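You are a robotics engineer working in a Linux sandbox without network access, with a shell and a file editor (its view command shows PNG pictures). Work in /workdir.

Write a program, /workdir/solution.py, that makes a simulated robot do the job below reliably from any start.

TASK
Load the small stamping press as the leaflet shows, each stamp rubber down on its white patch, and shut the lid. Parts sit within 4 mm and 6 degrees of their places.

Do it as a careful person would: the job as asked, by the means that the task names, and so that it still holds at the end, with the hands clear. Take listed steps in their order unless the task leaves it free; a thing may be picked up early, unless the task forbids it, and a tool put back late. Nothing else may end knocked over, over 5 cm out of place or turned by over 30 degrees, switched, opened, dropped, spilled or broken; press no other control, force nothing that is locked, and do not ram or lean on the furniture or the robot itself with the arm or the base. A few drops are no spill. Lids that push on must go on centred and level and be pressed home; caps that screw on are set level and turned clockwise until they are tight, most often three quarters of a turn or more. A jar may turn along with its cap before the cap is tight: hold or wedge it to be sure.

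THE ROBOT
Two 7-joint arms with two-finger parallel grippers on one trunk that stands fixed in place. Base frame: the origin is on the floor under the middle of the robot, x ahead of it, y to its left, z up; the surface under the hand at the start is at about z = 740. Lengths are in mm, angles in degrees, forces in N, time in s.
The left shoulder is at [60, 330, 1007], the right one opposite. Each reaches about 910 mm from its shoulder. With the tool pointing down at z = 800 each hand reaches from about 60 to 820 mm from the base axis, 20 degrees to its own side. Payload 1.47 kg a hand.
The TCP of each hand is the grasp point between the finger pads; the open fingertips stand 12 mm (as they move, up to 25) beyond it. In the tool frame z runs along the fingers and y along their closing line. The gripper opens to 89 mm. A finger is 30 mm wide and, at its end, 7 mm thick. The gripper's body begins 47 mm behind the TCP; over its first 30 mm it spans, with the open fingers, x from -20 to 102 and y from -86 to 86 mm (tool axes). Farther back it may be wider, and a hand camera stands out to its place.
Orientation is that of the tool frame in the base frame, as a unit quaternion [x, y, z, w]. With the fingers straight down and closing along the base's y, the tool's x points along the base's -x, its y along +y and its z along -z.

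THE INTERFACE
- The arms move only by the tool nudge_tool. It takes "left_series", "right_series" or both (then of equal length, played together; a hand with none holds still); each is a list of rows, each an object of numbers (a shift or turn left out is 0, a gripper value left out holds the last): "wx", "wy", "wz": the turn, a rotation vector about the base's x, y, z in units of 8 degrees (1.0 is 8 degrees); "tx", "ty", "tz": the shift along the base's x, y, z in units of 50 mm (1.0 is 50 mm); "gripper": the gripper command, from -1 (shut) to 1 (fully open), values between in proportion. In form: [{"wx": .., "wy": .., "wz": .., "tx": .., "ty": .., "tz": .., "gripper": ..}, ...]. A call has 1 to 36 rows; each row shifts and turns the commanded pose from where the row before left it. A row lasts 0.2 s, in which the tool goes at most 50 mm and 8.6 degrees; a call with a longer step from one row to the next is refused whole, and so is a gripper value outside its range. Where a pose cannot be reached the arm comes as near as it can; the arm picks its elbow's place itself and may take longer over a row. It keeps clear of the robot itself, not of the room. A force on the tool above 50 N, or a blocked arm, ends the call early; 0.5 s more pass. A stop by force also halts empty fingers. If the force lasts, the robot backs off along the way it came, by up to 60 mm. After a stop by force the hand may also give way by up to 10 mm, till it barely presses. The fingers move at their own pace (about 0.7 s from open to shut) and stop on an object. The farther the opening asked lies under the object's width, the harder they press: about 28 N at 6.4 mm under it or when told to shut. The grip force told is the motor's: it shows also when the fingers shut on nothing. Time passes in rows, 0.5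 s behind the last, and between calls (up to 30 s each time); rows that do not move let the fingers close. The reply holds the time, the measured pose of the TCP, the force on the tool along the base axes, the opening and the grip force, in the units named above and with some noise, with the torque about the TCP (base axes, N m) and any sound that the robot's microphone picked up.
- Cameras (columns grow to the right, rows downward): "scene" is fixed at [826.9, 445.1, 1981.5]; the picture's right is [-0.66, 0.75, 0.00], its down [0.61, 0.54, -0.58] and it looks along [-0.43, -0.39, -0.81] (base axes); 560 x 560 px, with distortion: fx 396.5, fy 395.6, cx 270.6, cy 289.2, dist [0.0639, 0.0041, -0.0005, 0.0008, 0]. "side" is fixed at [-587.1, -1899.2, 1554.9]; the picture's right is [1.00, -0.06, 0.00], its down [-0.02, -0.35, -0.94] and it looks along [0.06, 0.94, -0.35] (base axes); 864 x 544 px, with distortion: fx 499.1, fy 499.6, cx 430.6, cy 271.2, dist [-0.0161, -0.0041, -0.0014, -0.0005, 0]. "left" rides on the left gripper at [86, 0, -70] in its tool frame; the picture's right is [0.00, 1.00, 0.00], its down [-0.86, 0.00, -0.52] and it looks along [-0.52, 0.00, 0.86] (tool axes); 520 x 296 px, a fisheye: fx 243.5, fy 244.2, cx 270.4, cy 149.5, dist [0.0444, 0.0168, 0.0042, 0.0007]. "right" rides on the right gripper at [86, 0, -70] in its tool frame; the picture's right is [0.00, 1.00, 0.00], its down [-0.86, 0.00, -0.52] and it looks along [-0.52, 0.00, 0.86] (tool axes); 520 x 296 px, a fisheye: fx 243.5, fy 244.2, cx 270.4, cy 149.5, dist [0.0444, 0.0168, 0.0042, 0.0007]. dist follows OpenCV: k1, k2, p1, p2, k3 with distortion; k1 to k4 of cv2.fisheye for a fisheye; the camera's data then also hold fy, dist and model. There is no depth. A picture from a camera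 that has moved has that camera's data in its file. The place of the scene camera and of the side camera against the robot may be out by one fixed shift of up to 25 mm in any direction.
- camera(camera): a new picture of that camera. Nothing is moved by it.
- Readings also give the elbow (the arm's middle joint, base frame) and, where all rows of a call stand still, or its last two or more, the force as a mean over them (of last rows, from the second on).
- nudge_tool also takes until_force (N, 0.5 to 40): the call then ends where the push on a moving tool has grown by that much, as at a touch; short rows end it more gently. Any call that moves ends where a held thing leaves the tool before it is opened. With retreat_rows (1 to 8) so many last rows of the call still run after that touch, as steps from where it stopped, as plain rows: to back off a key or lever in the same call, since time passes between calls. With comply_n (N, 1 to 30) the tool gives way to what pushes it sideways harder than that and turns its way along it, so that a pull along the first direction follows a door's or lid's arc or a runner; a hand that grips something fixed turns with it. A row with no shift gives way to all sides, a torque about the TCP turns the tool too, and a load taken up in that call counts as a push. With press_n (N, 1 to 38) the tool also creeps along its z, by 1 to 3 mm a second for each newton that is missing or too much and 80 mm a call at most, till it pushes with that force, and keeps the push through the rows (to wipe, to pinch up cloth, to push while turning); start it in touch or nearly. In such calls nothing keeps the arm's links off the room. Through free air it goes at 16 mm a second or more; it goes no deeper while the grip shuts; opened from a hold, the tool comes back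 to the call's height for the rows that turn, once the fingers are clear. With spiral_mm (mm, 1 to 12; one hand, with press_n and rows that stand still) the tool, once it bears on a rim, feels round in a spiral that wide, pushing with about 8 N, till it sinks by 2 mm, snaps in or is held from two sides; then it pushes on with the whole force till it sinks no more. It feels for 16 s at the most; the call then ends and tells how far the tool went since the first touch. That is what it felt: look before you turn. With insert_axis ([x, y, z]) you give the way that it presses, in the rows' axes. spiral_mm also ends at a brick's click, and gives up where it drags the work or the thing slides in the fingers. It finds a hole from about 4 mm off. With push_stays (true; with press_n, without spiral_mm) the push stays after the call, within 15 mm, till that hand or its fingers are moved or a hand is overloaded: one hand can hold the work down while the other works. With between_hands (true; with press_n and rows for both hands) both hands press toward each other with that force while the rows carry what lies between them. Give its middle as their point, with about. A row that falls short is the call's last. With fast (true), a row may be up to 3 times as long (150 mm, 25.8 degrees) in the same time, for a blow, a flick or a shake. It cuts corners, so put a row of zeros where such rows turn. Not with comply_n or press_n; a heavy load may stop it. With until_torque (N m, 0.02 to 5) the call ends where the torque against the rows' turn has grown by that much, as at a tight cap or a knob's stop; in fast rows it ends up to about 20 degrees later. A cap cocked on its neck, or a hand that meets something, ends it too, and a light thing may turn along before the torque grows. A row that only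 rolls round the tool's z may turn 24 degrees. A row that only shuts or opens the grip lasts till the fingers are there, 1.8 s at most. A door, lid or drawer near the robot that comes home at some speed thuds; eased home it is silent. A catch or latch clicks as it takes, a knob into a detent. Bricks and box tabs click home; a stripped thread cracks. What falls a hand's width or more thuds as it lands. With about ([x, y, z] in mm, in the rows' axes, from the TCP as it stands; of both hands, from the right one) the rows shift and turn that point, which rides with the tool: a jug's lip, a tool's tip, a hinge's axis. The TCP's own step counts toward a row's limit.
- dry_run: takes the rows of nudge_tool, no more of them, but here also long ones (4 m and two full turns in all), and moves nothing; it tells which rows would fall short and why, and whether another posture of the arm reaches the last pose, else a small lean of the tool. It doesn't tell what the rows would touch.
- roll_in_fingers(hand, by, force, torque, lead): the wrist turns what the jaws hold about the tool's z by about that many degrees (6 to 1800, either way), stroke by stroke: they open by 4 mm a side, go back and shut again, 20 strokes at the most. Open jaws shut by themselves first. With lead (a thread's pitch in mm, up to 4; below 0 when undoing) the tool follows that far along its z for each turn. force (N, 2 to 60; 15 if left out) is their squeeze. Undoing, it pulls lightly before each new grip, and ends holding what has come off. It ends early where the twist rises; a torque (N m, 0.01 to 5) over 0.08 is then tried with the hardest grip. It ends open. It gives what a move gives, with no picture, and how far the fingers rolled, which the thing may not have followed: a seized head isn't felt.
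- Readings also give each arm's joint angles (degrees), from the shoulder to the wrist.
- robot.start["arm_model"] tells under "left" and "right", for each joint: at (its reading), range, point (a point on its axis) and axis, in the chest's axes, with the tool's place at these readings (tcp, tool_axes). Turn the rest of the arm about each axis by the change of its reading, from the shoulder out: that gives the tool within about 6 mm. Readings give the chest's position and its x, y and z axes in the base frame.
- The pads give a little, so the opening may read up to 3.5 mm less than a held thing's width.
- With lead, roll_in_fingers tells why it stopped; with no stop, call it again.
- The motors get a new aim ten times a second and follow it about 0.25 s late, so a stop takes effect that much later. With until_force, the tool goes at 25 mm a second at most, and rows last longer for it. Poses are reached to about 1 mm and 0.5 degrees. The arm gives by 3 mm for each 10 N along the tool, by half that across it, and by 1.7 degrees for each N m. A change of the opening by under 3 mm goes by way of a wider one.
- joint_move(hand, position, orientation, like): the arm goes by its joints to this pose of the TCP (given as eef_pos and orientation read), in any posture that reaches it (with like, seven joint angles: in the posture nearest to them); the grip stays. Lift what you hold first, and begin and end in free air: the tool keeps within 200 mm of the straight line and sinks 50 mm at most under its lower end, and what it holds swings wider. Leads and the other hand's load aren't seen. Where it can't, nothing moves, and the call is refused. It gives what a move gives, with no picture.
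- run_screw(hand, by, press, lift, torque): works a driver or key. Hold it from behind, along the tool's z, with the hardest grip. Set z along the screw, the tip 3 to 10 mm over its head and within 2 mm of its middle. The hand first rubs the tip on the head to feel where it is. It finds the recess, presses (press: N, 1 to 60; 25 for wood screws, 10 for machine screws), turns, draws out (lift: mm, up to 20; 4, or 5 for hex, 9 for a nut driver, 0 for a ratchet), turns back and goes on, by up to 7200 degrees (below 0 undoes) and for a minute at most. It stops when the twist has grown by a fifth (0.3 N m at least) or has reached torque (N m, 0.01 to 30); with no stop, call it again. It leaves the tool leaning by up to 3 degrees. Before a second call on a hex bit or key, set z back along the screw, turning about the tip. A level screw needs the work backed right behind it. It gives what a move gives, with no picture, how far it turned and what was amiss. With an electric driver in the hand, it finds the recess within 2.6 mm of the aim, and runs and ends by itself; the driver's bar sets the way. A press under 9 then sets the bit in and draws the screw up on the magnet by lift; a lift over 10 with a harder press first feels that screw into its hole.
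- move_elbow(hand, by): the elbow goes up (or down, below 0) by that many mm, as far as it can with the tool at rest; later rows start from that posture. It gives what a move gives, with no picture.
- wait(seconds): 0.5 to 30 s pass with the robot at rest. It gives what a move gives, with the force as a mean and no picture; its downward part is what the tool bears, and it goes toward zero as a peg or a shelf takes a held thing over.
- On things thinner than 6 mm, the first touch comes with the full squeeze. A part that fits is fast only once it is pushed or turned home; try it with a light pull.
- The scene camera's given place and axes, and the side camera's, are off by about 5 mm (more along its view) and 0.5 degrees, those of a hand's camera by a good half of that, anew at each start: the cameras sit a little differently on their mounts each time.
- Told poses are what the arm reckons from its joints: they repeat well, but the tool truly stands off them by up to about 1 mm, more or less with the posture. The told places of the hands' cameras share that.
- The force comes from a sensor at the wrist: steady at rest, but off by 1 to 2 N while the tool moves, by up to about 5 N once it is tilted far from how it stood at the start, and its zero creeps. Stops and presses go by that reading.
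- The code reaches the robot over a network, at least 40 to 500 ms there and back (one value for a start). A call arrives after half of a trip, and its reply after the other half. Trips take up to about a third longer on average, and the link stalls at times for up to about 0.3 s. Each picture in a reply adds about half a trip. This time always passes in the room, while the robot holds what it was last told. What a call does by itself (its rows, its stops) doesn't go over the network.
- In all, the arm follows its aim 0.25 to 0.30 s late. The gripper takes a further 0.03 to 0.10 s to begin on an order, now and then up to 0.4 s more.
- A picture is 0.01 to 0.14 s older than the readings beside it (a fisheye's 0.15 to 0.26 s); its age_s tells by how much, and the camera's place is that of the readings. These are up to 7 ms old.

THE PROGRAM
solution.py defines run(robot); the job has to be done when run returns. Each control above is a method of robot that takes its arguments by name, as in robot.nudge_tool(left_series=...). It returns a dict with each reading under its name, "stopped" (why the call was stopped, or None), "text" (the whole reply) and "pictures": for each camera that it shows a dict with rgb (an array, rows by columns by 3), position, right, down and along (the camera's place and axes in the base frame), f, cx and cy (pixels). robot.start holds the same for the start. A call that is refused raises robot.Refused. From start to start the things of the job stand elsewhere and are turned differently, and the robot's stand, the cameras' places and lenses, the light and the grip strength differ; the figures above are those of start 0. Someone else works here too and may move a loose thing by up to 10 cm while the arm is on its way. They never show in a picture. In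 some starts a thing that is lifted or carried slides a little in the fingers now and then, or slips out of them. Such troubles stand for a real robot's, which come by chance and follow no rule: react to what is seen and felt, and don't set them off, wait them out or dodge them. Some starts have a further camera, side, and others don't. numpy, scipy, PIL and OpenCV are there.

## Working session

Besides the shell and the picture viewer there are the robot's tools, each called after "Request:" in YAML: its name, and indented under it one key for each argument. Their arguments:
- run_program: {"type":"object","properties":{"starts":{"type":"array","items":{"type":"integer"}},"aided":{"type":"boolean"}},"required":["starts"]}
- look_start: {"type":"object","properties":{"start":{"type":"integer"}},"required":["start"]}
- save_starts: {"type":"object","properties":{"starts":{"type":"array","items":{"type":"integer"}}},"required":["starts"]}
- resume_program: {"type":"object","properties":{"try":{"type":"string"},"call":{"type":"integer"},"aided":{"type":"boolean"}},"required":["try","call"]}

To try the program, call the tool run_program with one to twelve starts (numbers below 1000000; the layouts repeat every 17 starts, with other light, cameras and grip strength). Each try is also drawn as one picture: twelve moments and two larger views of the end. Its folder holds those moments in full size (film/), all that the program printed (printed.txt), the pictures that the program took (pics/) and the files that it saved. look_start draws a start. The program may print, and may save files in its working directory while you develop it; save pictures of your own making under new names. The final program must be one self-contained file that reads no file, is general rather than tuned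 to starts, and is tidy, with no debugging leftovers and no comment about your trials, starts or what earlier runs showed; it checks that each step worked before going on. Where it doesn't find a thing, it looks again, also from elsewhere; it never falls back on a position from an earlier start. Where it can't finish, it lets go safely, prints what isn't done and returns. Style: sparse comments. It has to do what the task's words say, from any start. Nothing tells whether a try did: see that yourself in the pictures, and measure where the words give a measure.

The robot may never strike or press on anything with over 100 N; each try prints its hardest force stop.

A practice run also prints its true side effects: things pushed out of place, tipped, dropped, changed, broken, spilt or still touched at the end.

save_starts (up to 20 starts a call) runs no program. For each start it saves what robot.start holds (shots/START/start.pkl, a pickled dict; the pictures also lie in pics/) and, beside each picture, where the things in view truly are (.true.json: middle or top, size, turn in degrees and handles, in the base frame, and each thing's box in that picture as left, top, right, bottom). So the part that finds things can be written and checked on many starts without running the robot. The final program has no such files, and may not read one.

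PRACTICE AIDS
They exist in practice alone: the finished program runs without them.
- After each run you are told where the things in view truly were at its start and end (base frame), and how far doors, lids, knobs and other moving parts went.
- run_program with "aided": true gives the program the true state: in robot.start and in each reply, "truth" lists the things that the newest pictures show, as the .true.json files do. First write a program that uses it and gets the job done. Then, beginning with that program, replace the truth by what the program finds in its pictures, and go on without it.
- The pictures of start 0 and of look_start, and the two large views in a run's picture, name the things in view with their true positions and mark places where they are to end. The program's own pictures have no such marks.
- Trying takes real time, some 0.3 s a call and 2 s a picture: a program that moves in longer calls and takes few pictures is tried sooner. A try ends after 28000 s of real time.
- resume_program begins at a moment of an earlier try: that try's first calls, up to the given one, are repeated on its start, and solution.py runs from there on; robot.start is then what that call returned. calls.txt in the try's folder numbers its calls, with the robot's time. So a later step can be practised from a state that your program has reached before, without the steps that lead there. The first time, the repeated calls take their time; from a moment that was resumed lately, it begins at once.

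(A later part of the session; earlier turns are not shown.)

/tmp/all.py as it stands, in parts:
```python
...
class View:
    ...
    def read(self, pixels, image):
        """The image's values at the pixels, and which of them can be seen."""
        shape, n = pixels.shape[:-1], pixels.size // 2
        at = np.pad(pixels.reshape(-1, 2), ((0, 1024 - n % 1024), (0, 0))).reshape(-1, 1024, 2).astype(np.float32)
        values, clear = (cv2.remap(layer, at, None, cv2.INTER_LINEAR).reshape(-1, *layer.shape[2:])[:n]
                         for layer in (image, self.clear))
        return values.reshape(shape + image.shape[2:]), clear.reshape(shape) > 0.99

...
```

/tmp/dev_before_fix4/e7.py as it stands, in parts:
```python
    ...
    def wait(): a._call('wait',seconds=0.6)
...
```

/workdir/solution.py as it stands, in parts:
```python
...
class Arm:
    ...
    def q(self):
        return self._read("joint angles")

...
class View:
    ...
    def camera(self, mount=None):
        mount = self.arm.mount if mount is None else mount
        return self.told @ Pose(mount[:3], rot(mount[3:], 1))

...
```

```bash
cd /workdir; awk '$1>400' runs/078_start284/trace.txt | grep -E "held|down|landed|pressed|put|sits|see card|slide" | sed 's/|.*//' | head -70
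```

```text
434 down 0.55 12 21 1.2  l o20.6
436 held  l o11.9
452 landed [-0.4  0.   0.4]  l o11.9
455 pressed [-1.5 -2.7 -0.2] [-0.6  0.3  3.9]  l o11.9
456 put [-0.5 -1.7 -0.2] [-1.  -0.7  3.9]  l o11.9 
461 sits a magnet 3.3 0.45 -0.00 -2.4 
466 sits a magnet 3.6 0.20 -0.34 -2.8 
485 down 1.1 12 21.0 0.00  l o20.6
487 held  l o11.9 
489 pressed [-0.9 -3.1  0.5] [-0.9  0.6  3.7]  l o11.9
491 put [-0.8 -1.6  0.6] [-0.7 -1.   4.1]  l o11.9 
496 sits a magnet 6.5 0.31 -0.00 -0.75 
501 sits a magnet 6.2 0.41 -0.36 -1.3 
519 down 0.91 12 21.0 0.00  l o21.3
521 held  l o11.9 
523 pressed [ 4.3 -4.5  0.6] [-1.2  0.5  3.4]  l o11.9
526 put [ 0.8 -0.9  0.4] [ 0.2 -0.5  3.1]  l o11.9 
530 sits a magnet 2.2 0.27 -0.00 -0.80 
553 down 0.92 12 21 0.00  l o20.6
555 held  l o11.9
568 landed [-0.5 -0.2  0.6]  l o11.9
570 pressed [-1.6 -2.5 -0.1] [-0.8  0.2  3.9]  l o11.9
572 put [-0.  -1.3 -0.1] [-1.4 -0.4  4. ]  l o11.9 
577 sits a magnet 2.4 0.13 0.00 -1.4  
583 sits a magnet 2.4 0.09 -0.54 -1.5 
602 down -0.22 12 21 0.00  l o20.6
604 held  l o11.9 
619 landed [-0.7  0.2  0.5]  l o11.9
622 pressed [-2.4  1.9 -0.4] [-1.2  0.5  4. ]  l o11.9
624 put [-0.4  0.1 -0.3] [-1.5  0.7  4.2]  l o11.9 
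628 sits a magnet 2.4 0.97 0.00 -0.80 
634 sits a magnet 1.3 1.2 -0.31 -0.52 
650 down 2.9 12 21 0.00  l o20.6
652 held  l o12.2
666 landed [-0.9  0.3  1.1]  l o12.2
666 put [0.4 0.2 1.7] [-0.9  0.3  1.1]  l o12.2 
684 down 0.56 12 21 0.00  l o21.3
686 held  l o11.9 
699 landed [-0.9 -0.2  0.5]  l o11.9
701 pressed [-2.4  1.1 -0.8] [-1.5  0.3  4.3]  l o11.9
703 put [-0.1 -0.  -0.9] [-1.6  0.6  4.7]  l o11.9 
708 sits a magnet 1.6 0.16 0.00 -1.2 
713 see card [ 2.3  1.3 -0. ] 0.09 1.00  l o88.9
713 sits a magnet 3.4 0.41 -0.00 -0.19 
720 sits a magnet 3.8 0.44 -1.2 -1.0 
720 sits a magnet 4.5 0.70 -0.54 -0.38 
726 sits a magnet 5.0 0.62 0.09 -1.3 
726 sits a magnet 2.9 0.83 -0.31 -0.34 
733 sits a magnet 3.4 1.1 -0.28 -0.84 
733 sits a magnet 4.5 0.24 0.00 -1.8 
739 sits a magnet 3.9 0.57 -0.58 -1.2 
759 down 0.98 12 21.0 0.00  l o20.6
761 held  l o11.9
763 pressed [-1.4 -0.5  0.3] [-0.9  0.1  2.4]  l o11.9
764 put [-0.4  0.   0.5] [-1.1 -0.5  2.3]  l o11.9 
769 sits a magnet 2.4 0.42 -0.00 -0.90  
774 sits a magnet 3.2 0.47 -0.04 -1.6 
794 down 1.3 12 21.0 0.00  l o21.3
796 held  l o11.9 
798 pressed [-1.3 -2.   0.8] [-1.2  0.5  3.6]  l o11.9
799 put [-0.3 -1.3  0.8] [-1.7 -0.7  3.5]  l o11.9 
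804 sits a magnet 2.1 0.18 -0.00 -0.51  
822 down 1.1 12 21.0 0.00  l o21.3
824 held  l o11.9 
826 pressed [-4.1  0.8  0.7] [-0.1 -0.3  3.2]  l o11.9
828 put [-1.1 -0.3  0.8] [-1.9  0.1  4.2]  l o11.9 
833 sits a magnet 2.7 0.19 -0.00 -0.95 
838 sits a magnet 3.3 0.21 -0.49 -1.3 
854 down 0.85 12 21.0 0.00  l o21.3
856 held  l o11.9 
```

```bash
cd /workdir; grep -H "^END" runs/0[5-7]*_start*/trace.txt | grep -E "te[0-9.]+(/y-?[0-9]+)?/t" | grep "lid\[-0" | cut -c1-200; echo; grep -h "^END" runs/0[5-7]*_start*/trace.txt | grep -c "lid\[-0"; python3 - <<'E'
import glob,re,numpy as np
for runs in (['05','06','070','071'],['072'],['078']):
    e=[];n=[]
    for r in runs:
        for f in glob.glob(f'/workdir/runs/{r}*_start*/trace.txt'):
            L=open(f).read().strip().split('\n')
            if L[-1].startswith('END') and 'lid[-0' in L[-1] and 'li' in L[-1] and float(re.search(r'he([\d.]+)',L[-1]+' he99').group(1))<10:
                e+=[float(x) for x in re.findall(r'te([\d.]+)',L[-1])]
    e=np.array(e); print(runs,len(e),np.percentile(e,[50,90,97,100]))
E
```

```text
runs/054_start214/trace.txt:END fo0.7 gr0.6 li0.3 te2.5 te1.5 te1.2/t5 te1.2 st0.7 bu1.1 da0.5 gr0.5 le1.2 he1.0 lid[-0.2]
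runs/069_start240/trace.txt:END fo1.1 gr1.1 li0.5 te1.2 te0.9/t5 te1.1 te2.1 st0.9 bu0.4 da1.0 gr0.9 le0.4 he0.8 lid[-0.2]
runs/071_start252/trace.txt:END fo0.6 gr1.4 li0.9 te1.8 te0.6 te1.7/t6 te1.3 st0.8 bu0.5 da1.3 gr2.1 le1.8 he1.2 lid[-0.2]

86
['05', '06', '070', '071'] 272 [1.2 2.1 2.8 4.1]
['072'] 40 [1.1   2.31  2.866 4.1  ]
['078'] 32 [1.4   2.38  2.535 3.   ]
```

```bash
cd /workdir; for d in 054_start214 069_start240 071_start252; do echo == $d; grep -E -B4 -A4 "put .*" runs/$d/trace.txt | grep -E "landed|put |sits a magnet|inspect a mag|hover" | cut -c1-170 | awk '$1>400' | head -34 | grep -vE "inspect a magnet \[[0-9. ]+ (7[4][0-9])" | head -26; done
```

```text
== 054_start214
504 landed [-0.2 -0.4 -0.5]  l o12.0
504 put [ 0.9 -0.6  0.4] [-0.2 -0.4 -0.5]  l o12.0 |teal m hand[-14.3   0.4  25.1] y-1 t0
536 hover True  l o12.0 |teal m hand[-0.6 -0.4 23.8] y-0 t0
546 landed [ 0.2 -0.4  0. ]  l o12.0
548 put [-0.4  0.4 -0. ] [-0.7 -0.2  0.2]  l o12.0 |teal m hand[-0.8 -0.4 24.7] y0 t0
553 sits a magnet 1.9 0.09 0.00 -0.44 
654 landed [ 0.2  0.4 -0.1]  l o12.0
654 put [-0.4  0.   0.3] [ 0.2  0.4 -0.1]  l o12.0 |small  [  3.5   0.  749. ] y0 t0 |teal m hand[-1.   0.2 24.7] y-0 t0 |lilac  hand[-406.2    0.3   19.3] y-17 t0
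696 landed [-0.2  0.5 -0.5]  l o12.0
696 put [-0.2  0.5  0.3] [-0.2  0.5 -0.5]  l o12.0 |teal m hand[-0.4  0.7 24.7] y-0 t1
739 landed [-0.4  0.5  0. ]  l o12.0
739 put [ 0.8 -0.2  8.3] [-0.4  0.5  0. ]  l o12.0 |teal m hand[-0.8  0.1 24.7] y-0 t0
815 hover True  l o12.0 |teal m hand[-1.  -1.2 24.6] y0 t0
826 landed [-0.1  0.1 -0.4]  l o12.0
828 put [-0.9  0.7 -0.2] [-0.8  0.4 -0.5]  l o12.0 |small  [  3.5   0.  749. ] y0 t0 |teal m hand[-55.6  -1.5  24.5] y-0 t0 |teal m hand[-1.6 -0.7 24.5] y-0 t0 |magnet ha
832 sits a magnet 0.95 0.15 0.00 -0.21 
840 inspect a magnet [520.8 344.6 751. ] -84 [-0.  0.  1.] 1.0  l o16.8
867 hover True  l o12.0 |teal m hand[-0.2  1.2 24.3] y-0 t2
876 landed [-0.1  0.5 -0.7]  l o12.0
878 put [-0.2  0.2  1.9] [ 0.2  0.  -0.8]  l o12.0 |teal m hand[ 0.3  0.8 24.6] y-0 t2 |teal m hand[-42.6  34.5  26.8] y90 t0 |lilac  hand[44.5 63.1 30.2] y90 t0 |magnet 
883 sits a magnet 2.5 0.52 0.00 -1.9  |teal m [ 45.7  25.7 754. ] y-90 t5 |lilac  [-18.7 -18.1 750. ] y0 t0
914 hover True  l o12.0 |teal m hand[-0.3  1.3 24.4] y0 t0
923 landed [-0.2  0.4 -0.3]  l o12.0
925 put [-0.2  0.5  0.2] [ 0.   0.5 -0.5]  l o12.0 |teal m hand[-0.6  1.1 24.9] y-0 t0 |teal m hand[-89.2  -1.1  24.1] y-0 t5 |lilac  hand[-45.7  63.6  28. ] y90 t0
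930 sits a magnet 1.4 0.23 0.00 -0.68  |teal m [ 45.2 -63.7 753. ] y-90 t0
974 hover True  l o28.8 |star r hand[-2.4 -2.  22.7] y36 t179
== 069_start240
487 landed [ 0.2  0.  -0.1]  l o12.0
487 put [ 0.1 -0.4  0.2] [ 0.2  0.  -0.1]  l o12.0 |teal m hand[-13.2   0.3  25.5] y0 t1
521 hover True  l o12.0 |teal m hand[-0.2 -0.1 24. ] y0 t0
531 landed [-0.2 -0.1  0.6]  l o12.0
533 put [-0.3 -0.2 -0.4] [-1.3 -0.6  0. ]  l o12.0 |teal m hand[-0.3 -0.3 24.3] y0 t0 |magnet hand[44.  69.6 27.7] y-1 t0
538 sits a magnet 1.1 0.64 0.00 -0.75 
570 hover True  l o12.0 |teal m hand[ 0.5  0.3 24.4] y0 t0
579 landed [-0.3  0.  -0.5]  l o12.0
581 put [-0.2  0.3  0.9] [-0.1 -0.1 -0.2]  l o12.0 |small  [  3.5   0.  749. ] y0 t0 |teal m hand[-56.1  -2.5  25.6] y0 t0 |teal m hand[ 0.9  0.4 23.6] y0 t0 |magnet hand
586 sits a magnet 3.1 1.1 0.00 3.1  |teal m [ 13.4  65.2 755. ] y1 t6 |lilac  [-16.2 -18.3 750. ] y0 t0
620 landed [-0.3 -0.1  0.4]  l o12.4
622 put [-0.2  0.5 -0.9] [-0.2  0.2  0.2]  l o12.4 |teal m hand[-1.2  0.8 23.6] y0 t6
627 sits a magnet 1.2 0.20 0.00 -0.22  |magnet [  0.5   0.9 749. ] y0 t0
661 hover True  l o12.0 |teal m hand[-6.6 -0.5 26. ] y-0 t0
671 landed [-0.1  0.3 -0.2]  l o12.0
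673 put [ 0.  -0.1 -0.7] [ 0.   1.2 -0.2]  l o12.0 |teal m hand[-6.4 -0.2 26.4] y0 t0 |thick  hand[16.3 45.6 39.7] y89 t0
678 sits a magnet 1.3 0.36 0.00 -0.79  |teal m [ 46.   27.7 753. ] y-89 t0
709 hover True  l o12.0 |teal m hand[ 0.8  0.2 24.4] y0 t0
719 landed [-0.1  0.1  0.6]  l o12.0
721 put [-0.9  0.8 -0.1] [-0.2  0.  -0.3]  l o12.0 |teal m hand[ 0.8  0.6 24.6] y-1 t0
726 sits a magnet 2.8 0.32 0.00 -0.67 
852 landed [-0.1  0.   1.1]  l o28.8
852 put [ 0.7  0.2 -1.6] [-0.1  0.   1.1]  l o28.8 |star r hand[ 1.4  2.1 21.6] y37 t179 |thick  hand[-188.4  329.8   18.8] y35 t0
906 landed [-0.8  0.1  0.5]  l o18.0
906 put [-0.3  0.2 -0.3] [-0.8  0.1  0.5]  l o18.0 |greeti hand[-0.2  0.3 23.2] y-0 t180
982 hover True  l o28.8
== 071_start252
433 hover True  l o12.0 |teal m hand[-0.2  0.  24.6] y0 t0
441 landed [0.2 0.3 0.4]  l o12.0
443 put [-0.4  0.3 -0. ] [-0.4  0.1  0.2]  l o12.0 |teal m hand[-0.   0.2 24.7] y-0 t0
448 sits a magnet 1.2 0.28 -0.00 -0.34 
476 hover True  l o12.0 |teal m hand[-1.2  0.3 24.9] y0 t1
485 landed [ 0.1  0.4 -0.1]  l o12.0
488 put [-0.5  0.2  0.7] [-1.  -0.2 -0.2]  l o12.0 |teal m hand[-1.5  0.2 25.4] y-0 t1
494 sits a magnet 1.0 0.24 0.00 -0.36 
564 landed [-0.2  0.5 -0.1]  l o12.0
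564 put [-0.3 -0.  -0. ] [-0.2  0.5 -0.1]  l o12.0 |teal m hand[-13.2  -0.6  25.3] y0 t0
595 hover True  l o12.0 |teal m hand[-0.6 -0.1 24.4] y-0 t0
604 landed [ 0.   0.3 -0.5]  l o12.0
606 put [-0.7  0.1  0.7] [ 0.1  0.4 -0.4]  l o12.0 |teal m hand[ 0.4 -0.6 24.4] y-0 t0 |teal m hand[-43.5  32.4  25.6] y90 t0 |teal m hand[-42.   88.1  25.6] y90 t0 |magn
612 sits a magnet 1.1 0.19 0.00 -0.51 
942 landed [0.3 0.3 1. ]  l o12.0
942 put [0.  0.5 0.2] [0.3 0.3 1. ]  l o12.0 |teal m hand[-1.1 -0.2 24.6] y-0 t1
1039 hover True  l o12.0 |teal m hand[-0.6  0.1 24.3] y0 t0 |press  [   7.8 -354.9  873. ] y163 t0
1048 landed [ 0.8  0.2 -0.1]  l o12.0
1050 put [-0.3  0.3 -0.1] [ 0.6  0.2 -0.3]  l o12.0 |teal m hand[-0.1  0.5 24.6] y0 t0
1055 sits a magnet 1.5 0.26 0.00 -0.10 
1096 hover True  l o28.9 |star r hand[ 0.1  2.6 22.7] y36 t179
1106 landed [0.4 0.3 0.1]  l o28.9
1106 put [ 0.2 -0.3  0.6] [0.4 0.3 0.1]  l o28.9 |star r hand[ 1.1  3.3 23.1] y36 t179
1149 hover True  l o26.0 |butter hand[-6.2  0.1 25.1] y-0 t179
1156 landed [ 0.9 -0.1 -0.3]  l o26.0
1156 put [-0.  -0.2 -0.6] [ 0.9 -0.1 -0.3]  l o26.0 |butter hand[-5.9  0.2 24.3] y-0 t179
```

```bash
cd /workdir; cp solution.py /tmp/sol_078.py; cat > dev/x_mag.py <<'E'
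import numpy as np
def state(robot):
    T={}
    for t in robot.camera(camera='scene').get('truth') or []: 'size' in t and T.setdefault((t['name'],tuple(t['centre'])),t)
    T=[t for t in T.values() if any(n in t['name'] for n in ('stamping press','grid','lilac','teal')) and abs(t['centre'][1])<130 and t['centre'][0]<660]
    mine=[t for t in T if 'teal' in t['name'] and t['centre'][0]>505]
    return np.array([t['centre'][:2] for t in sorted(T,key=lambda t:(t['name'],t['centre'][1])) if t not in mine]),mine and mine[0]
def run(robot):
    r=robot.start; z=r['left_eef_pos'][2]
    def go(to,speed,**k):
        nonlocal z
        n=int(abs(to-z)/(0.2*speed))+1
        r=robot.nudge_tool(left_series=[dict(tz=(to-z)/50/n)]*n,**k); z=r['left_eef_pos'][2] if r['stopped'] else to; return r
    def grip(o): return robot.nudge_tool(left_series=[dict(gripper=o/44.5-1)])
    d=lambda p,q: int(np.abs(p-q).max()) if p.shape==q.shape else -1
    a,m=state(robot)
    for rep in range(4):
        s=''
        for h in (3,2,1.5,1,0.5,0):
            r=go(778.3+h,15); b,m0=state(robot); grip(17); c,m=state(robot); robot.wait(seconds=2); c2,m2=state(robot)
            s+=f" h{r['left_eef_pos'][2]-778.5:.1f} f{r['left_ft_force'][2]} t{m0['tilt']}>{m['tilt']}>{m2['tilt']} z{m2['centre'][2]:.0f} j{d(a,b)}{d(b,c2)};"
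            go(778.6,10); grip(0); go(785,20); a,m=state(robot)
        print(s)
E
cp dev/x_mag.py solution.py
```

```text
(no output)
```

Request:
resume_program:
  try: "072_start278"
  call: 293
  aided: true

```text
start 278: the program ran to its end; ended at 763 s after 241 calls; force stops 0; side effects: wp magnet2 is still touched; picture: runs/079_start278/film.png
truly, at the start (base frame, mm): small stamping press middle [550.0, -2.0, 749.0], turned 92.0 degrees; daisy rubber stamp middle [745.0, 412.0, 752.0], turned 90.0 degrees; butterfly rubber stamp middle [745.0, 348.0, 752.0], turned 90.0 degrees; star rubber stamp middle [746.0, 284.0, 752.0], turned 90.0 degrees; leaf rubber stamp middle [678.0, 420.0, 752.0], turned 90.0 degrees; heart rubber stamp middle [677.0, 372.0, 752.0], turned 90.0 degrees; greeting rubber stamp middle [678.0, 298.0, 752.0], turned 90.0 degrees; teal magnet middle [619.0, 321.0, 752.0], turned -139.0 degrees; teal magnet middle [681.0, 517.0, 744.0], turned -50.0 degrees; teal magnet middle [581.0, 487.0, 744.0], turned 111.0 degrees; teal magnet middle [699.0, 100.0, 744.0], turned 105.0 degrees; lilac card panel middle [611.0, -245.0, 803.0], turned -67.0 degrees; magnetic grid sheet middle [627.0, -282.0, 820.0], turned -67.0 degrees; thick foam pad middle [642.0, -319.0, 820.0], turned 113.0 degrees; small press lid middle [544.0, 188.0, 760.0], turned to 178.0 degrees (shut 0.0, open 178.0); sheet holder middle [627.0, -282.0, 756.0], turned -67.0 degrees
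truly, at the end (base frame, mm): small stamping press middle [548.0, -1.0, 749.0], turned 91.0 degrees; daisy rubber stamp middle [745.0, 412.0, 752.0], turned 90.0 degrees; butterfly rubber stamp middle [745.0, 348.0, 752.0], turned 90.0 degrees; star rubber stamp middle [746.0, 284.0, 752.0], turned 90.0 degrees; leaf rubber stamp middle [678.0, 420.0, 752.0], turned 90.0 degrees; heart rubber stamp middle [677.0, 372.0, 752.0], turned 90.0 degrees; greeting rubber stamp middle [678.0, 298.0, 752.0], turned 90.0 degrees; teal magnet middle [477.0, 5.0, 753.0], turned -89.0 degrees; teal magnet middle [681.0, 517.0, 744.0], turned -50.0 degrees; teal magnet middle [519.0, 43.0, 759.0], turned -179.0 degrees; teal magnet middle [478.0, -51.0, 753.0], turned 92.0 degrees; lilac card panel middle [566.0, -20.0, 750.0], turned 91.0 degrees; magnetic grid sheet middle [549.0, -5.0, 749.0], turned 91.0 degrees; thick foam pad middle [549.0, -6.0, 746.0], turned 91.0 degrees; small press lid middle [545.0, 188.0, 760.0], turned to 178.0 degrees (shut 0.0, open 178.0); stamp board middle [660.0, 350.0, 744.0], turned -90.0 degrees
truly, parts that move: small press lid turns from 0 (shut) to 178 (open) degrees: 178 at the start, 178 to 178 on the way, 178 at the end
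 h2.4 f-0.3 t1>0>0 z753 j00; h1.6 f-0.3 t1>0>0 z753 j10; h1.2 f-0.3 t0>0>0 z753 j20; h0.4 f-0.3 t0>0>0 z753 j00; h0.9 f2.2 t8>0>0 z753 j30; h-0.3 f0.4 t0>0>0 z753 j10;
 h2.5 f-0.5 t0>0>0 z753 j00; h1.7 f-0.2 t0>0>0 z753 j10; h1.3 f-0.7 t0>0>0 z753 j00; h0.1 f-0.9 t0>0>0 z753 j00; h-0.5 f-0.4 t0>0>0 z753 j00; h-0.5 f0.2 t0>0>0 z753 j00;
 h2.7 f-0.5 t0>0>0 z753 j00; h1.4 f-0.2 t0>0>0 z753 j00; h0.6 f-0.4 t0>0>0 z753 j10; h0.2 f-0.6 t0>0>0 z753 j10; h-0.2 f-0.5 t0>0>0 z753 j10; h-0.5 f-0.1 t0>0>0 z753 j10;
 h2.4 f-0.5 t0>0>0 z753 j00; h1.3 f-0.4 t0>0>0 z753 j00; h0.8 f-0.3 t0>0>0 z753 j10; h-0.1 f-0.2 t0>0>0 z753 j00; h-0.6 f-0.6 t0>0>0 z753 j10; h-0.3 f0.9 t0>0>0 z753 j10;
```

```bash
cd /workdir; python3 - <<'E'
s=open('dev/x_mag.py').read()
s=s[:s.index("    a,m=state(robot)\n")]+'''    def side(dy,speed,**k):
        n=int(abs(dy)/(0.2*speed))+1
        return robot.nudge_tool(left_series=[dict(ty=dy/50/n)]*n,**k)
    a,m=state(robot)
    xy=lambda m:f"{m['centre'][0]:.0f},{m['centre'][1]:.0f}y{m['yaw']%180:.0f}t{m['tilt']}"
    for rep in range(4):
        s=''
        for h in (3,4,5.5):
            r=go(778.3+h,15); b,m0=state(robot); grip(17); c,m1=state(robot)
            go(778.5,10); r2=side(-5.5,4); e,m2=state(robot)
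            s+=f" h{r['left_eef_pos'][2]-778.5:.1f} {xy(m0)}>{xy(m1)}>{xy(m2)} f{r2['left_ft_force'][1]} j{d(a,b)}{d(b,c)}{d(c,e)};"
            side(8,4); side(-2.5,4); f,m=state(robot); s+=f"{d(e,f)} "; grip(0); go(785,20); a,m=state(robot)
        print(s)
'''
open('solution.py','w').write(s)
E
```

```text
(no output)
```

Request:
resume_program:
  try: "072_start278"
  call: 293
  aided: true

```text
start 278: the program ran to its end; ended at 704 s after 157 calls; force stops 0; side effects: wp magnet2 is still touched; picture: runs/080_start278/film.png
truly, at the start (base frame, mm): small stamping press middle [550.0, -2.0, 749.0], turned 92.0 degrees; daisy rubber stamp middle [745.0, 412.0, 752.0], turned 90.0 degrees; butterfly rubber stamp middle [745.0, 348.0, 752.0], turned 90.0 degrees; star rubber stamp middle [746.0, 284.0, 752.0], turned 90.0 degrees; leaf rubber stamp middle [678.0, 420.0, 752.0], turned 90.0 degrees; heart rubber stamp middle [677.0, 372.0, 752.0], turned 90.0 degrees; greeting rubber stamp middle [678.0, 298.0, 752.0], turned 90.0 degrees; teal magnet middle [619.0, 321.0, 752.0], turned -139.0 degrees; teal magnet middle [681.0, 517.0, 744.0], turned -50.0 degrees; teal magnet middle [581.0, 487.0, 744.0], turned 111.0 degrees; teal magnet middle [699.0, 100.0, 744.0], turned 105.0 degrees; lilac card panel middle [611.0, -245.0, 803.0], turned -67.0 degrees; magnetic grid sheet middle [627.0, -282.0, 820.0], turned -67.0 degrees; thick foam pad middle [642.0, -319.0, 820.0], turned 113.0 degrees; small press lid middle [544.0, 188.0, 760.0], turned to 178.0 degrees (shut 0.0, open 178.0); sheet holder middle [627.0, -282.0, 756.0], turned -67.0 degrees
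truly, at the end (base frame, mm): small stamping press middle [548.0, -5.0, 749.0], turned 92.0 degrees; daisy rubber stamp middle [745.0, 412.0, 752.0], turned 90.0 degrees; butterfly rubber stamp middle [745.0, 348.0, 752.0], turned 90.0 degrees; star rubber stamp middle [746.0, 284.0, 752.0], turned 90.0 degrees; leaf rubber stamp middle [678.0, 420.0, 752.0], turned 90.0 degrees; heart rubber stamp middle [677.0, 372.0, 752.0], turned 90.0 degrees; greeting rubber stamp middle [678.0, 298.0, 752.0], turned 90.0 degrees; teal magnet middle [476.0, 0.0, 753.0], turned -88.0 degrees; teal magnet middle [681.0, 517.0, 744.0], turned -50.0 degrees; teal magnet middle [512.0, 39.0, 760.0], turned -179.0 degrees; teal magnet middle [475.0, -55.0, 753.0], turned 92.0 degrees; lilac card panel middle [567.0, -26.0, 750.0], turned 92.0 degrees; magnetic grid sheet middle [547.0, -8.0, 749.0], turned 92.0 degrees; thick foam pad middle [549.0, -9.0, 746.0], turned 92.0 degrees; small press lid middle [542.0, 184.0, 760.0], turned to 178.0 degrees (shut 0.0, open 178.0); sheet holder middle [627.0, -282.0, 756.0], turned -67.0 degrees
truly, parts that move: small press lid turns from 0 (shut) to 178 (open) degrees: 178 at the start, 178 to 178 on the way, 178 at the end
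 h2.4 519,43y1t1>519,43y1t0>518,39y1t0 f-0.1 j001;2  h3.8 519,43y1t0>519,43y1t0>519,40y1t0 f0.1 j001;2  h4.6 519,43y1t0>520,42y1t0>518,38y1t0 f-0.4 j003;2 
 h2.0 518,42y1t0>518,42y1t0>516,38y1t0 f1.8 j002;0  h3.2 516,41y1t0>516,41y1t0>516,39y1t0 f0.0 j001;2  h4.7 516,41y1t0>516,41y1t0>515,38y1t0 f1.0 j002;2 
 h1.8 515,41y1t0>515,41y1t0>515,38y2t0 f-0.1 j002;2  h2.9 515,41y1t0>515,41y1t0>513,38y1t0 f1.5 j001;1  h4.2 514,40y1t0>514,40y1t0>515,38y2t0 f1.5 j002;1 
 h1.5 514,40y1t0>514,40y1t0>515,38y1t0 f1.5 j011;1  h2.2 514,40y1t0>514,40y1t0>516,37y2t0 f1.4 j003;2  h3.7 515,39y1t0>515,39y1t1>513,37y2t0 f1.2 j002;1
```

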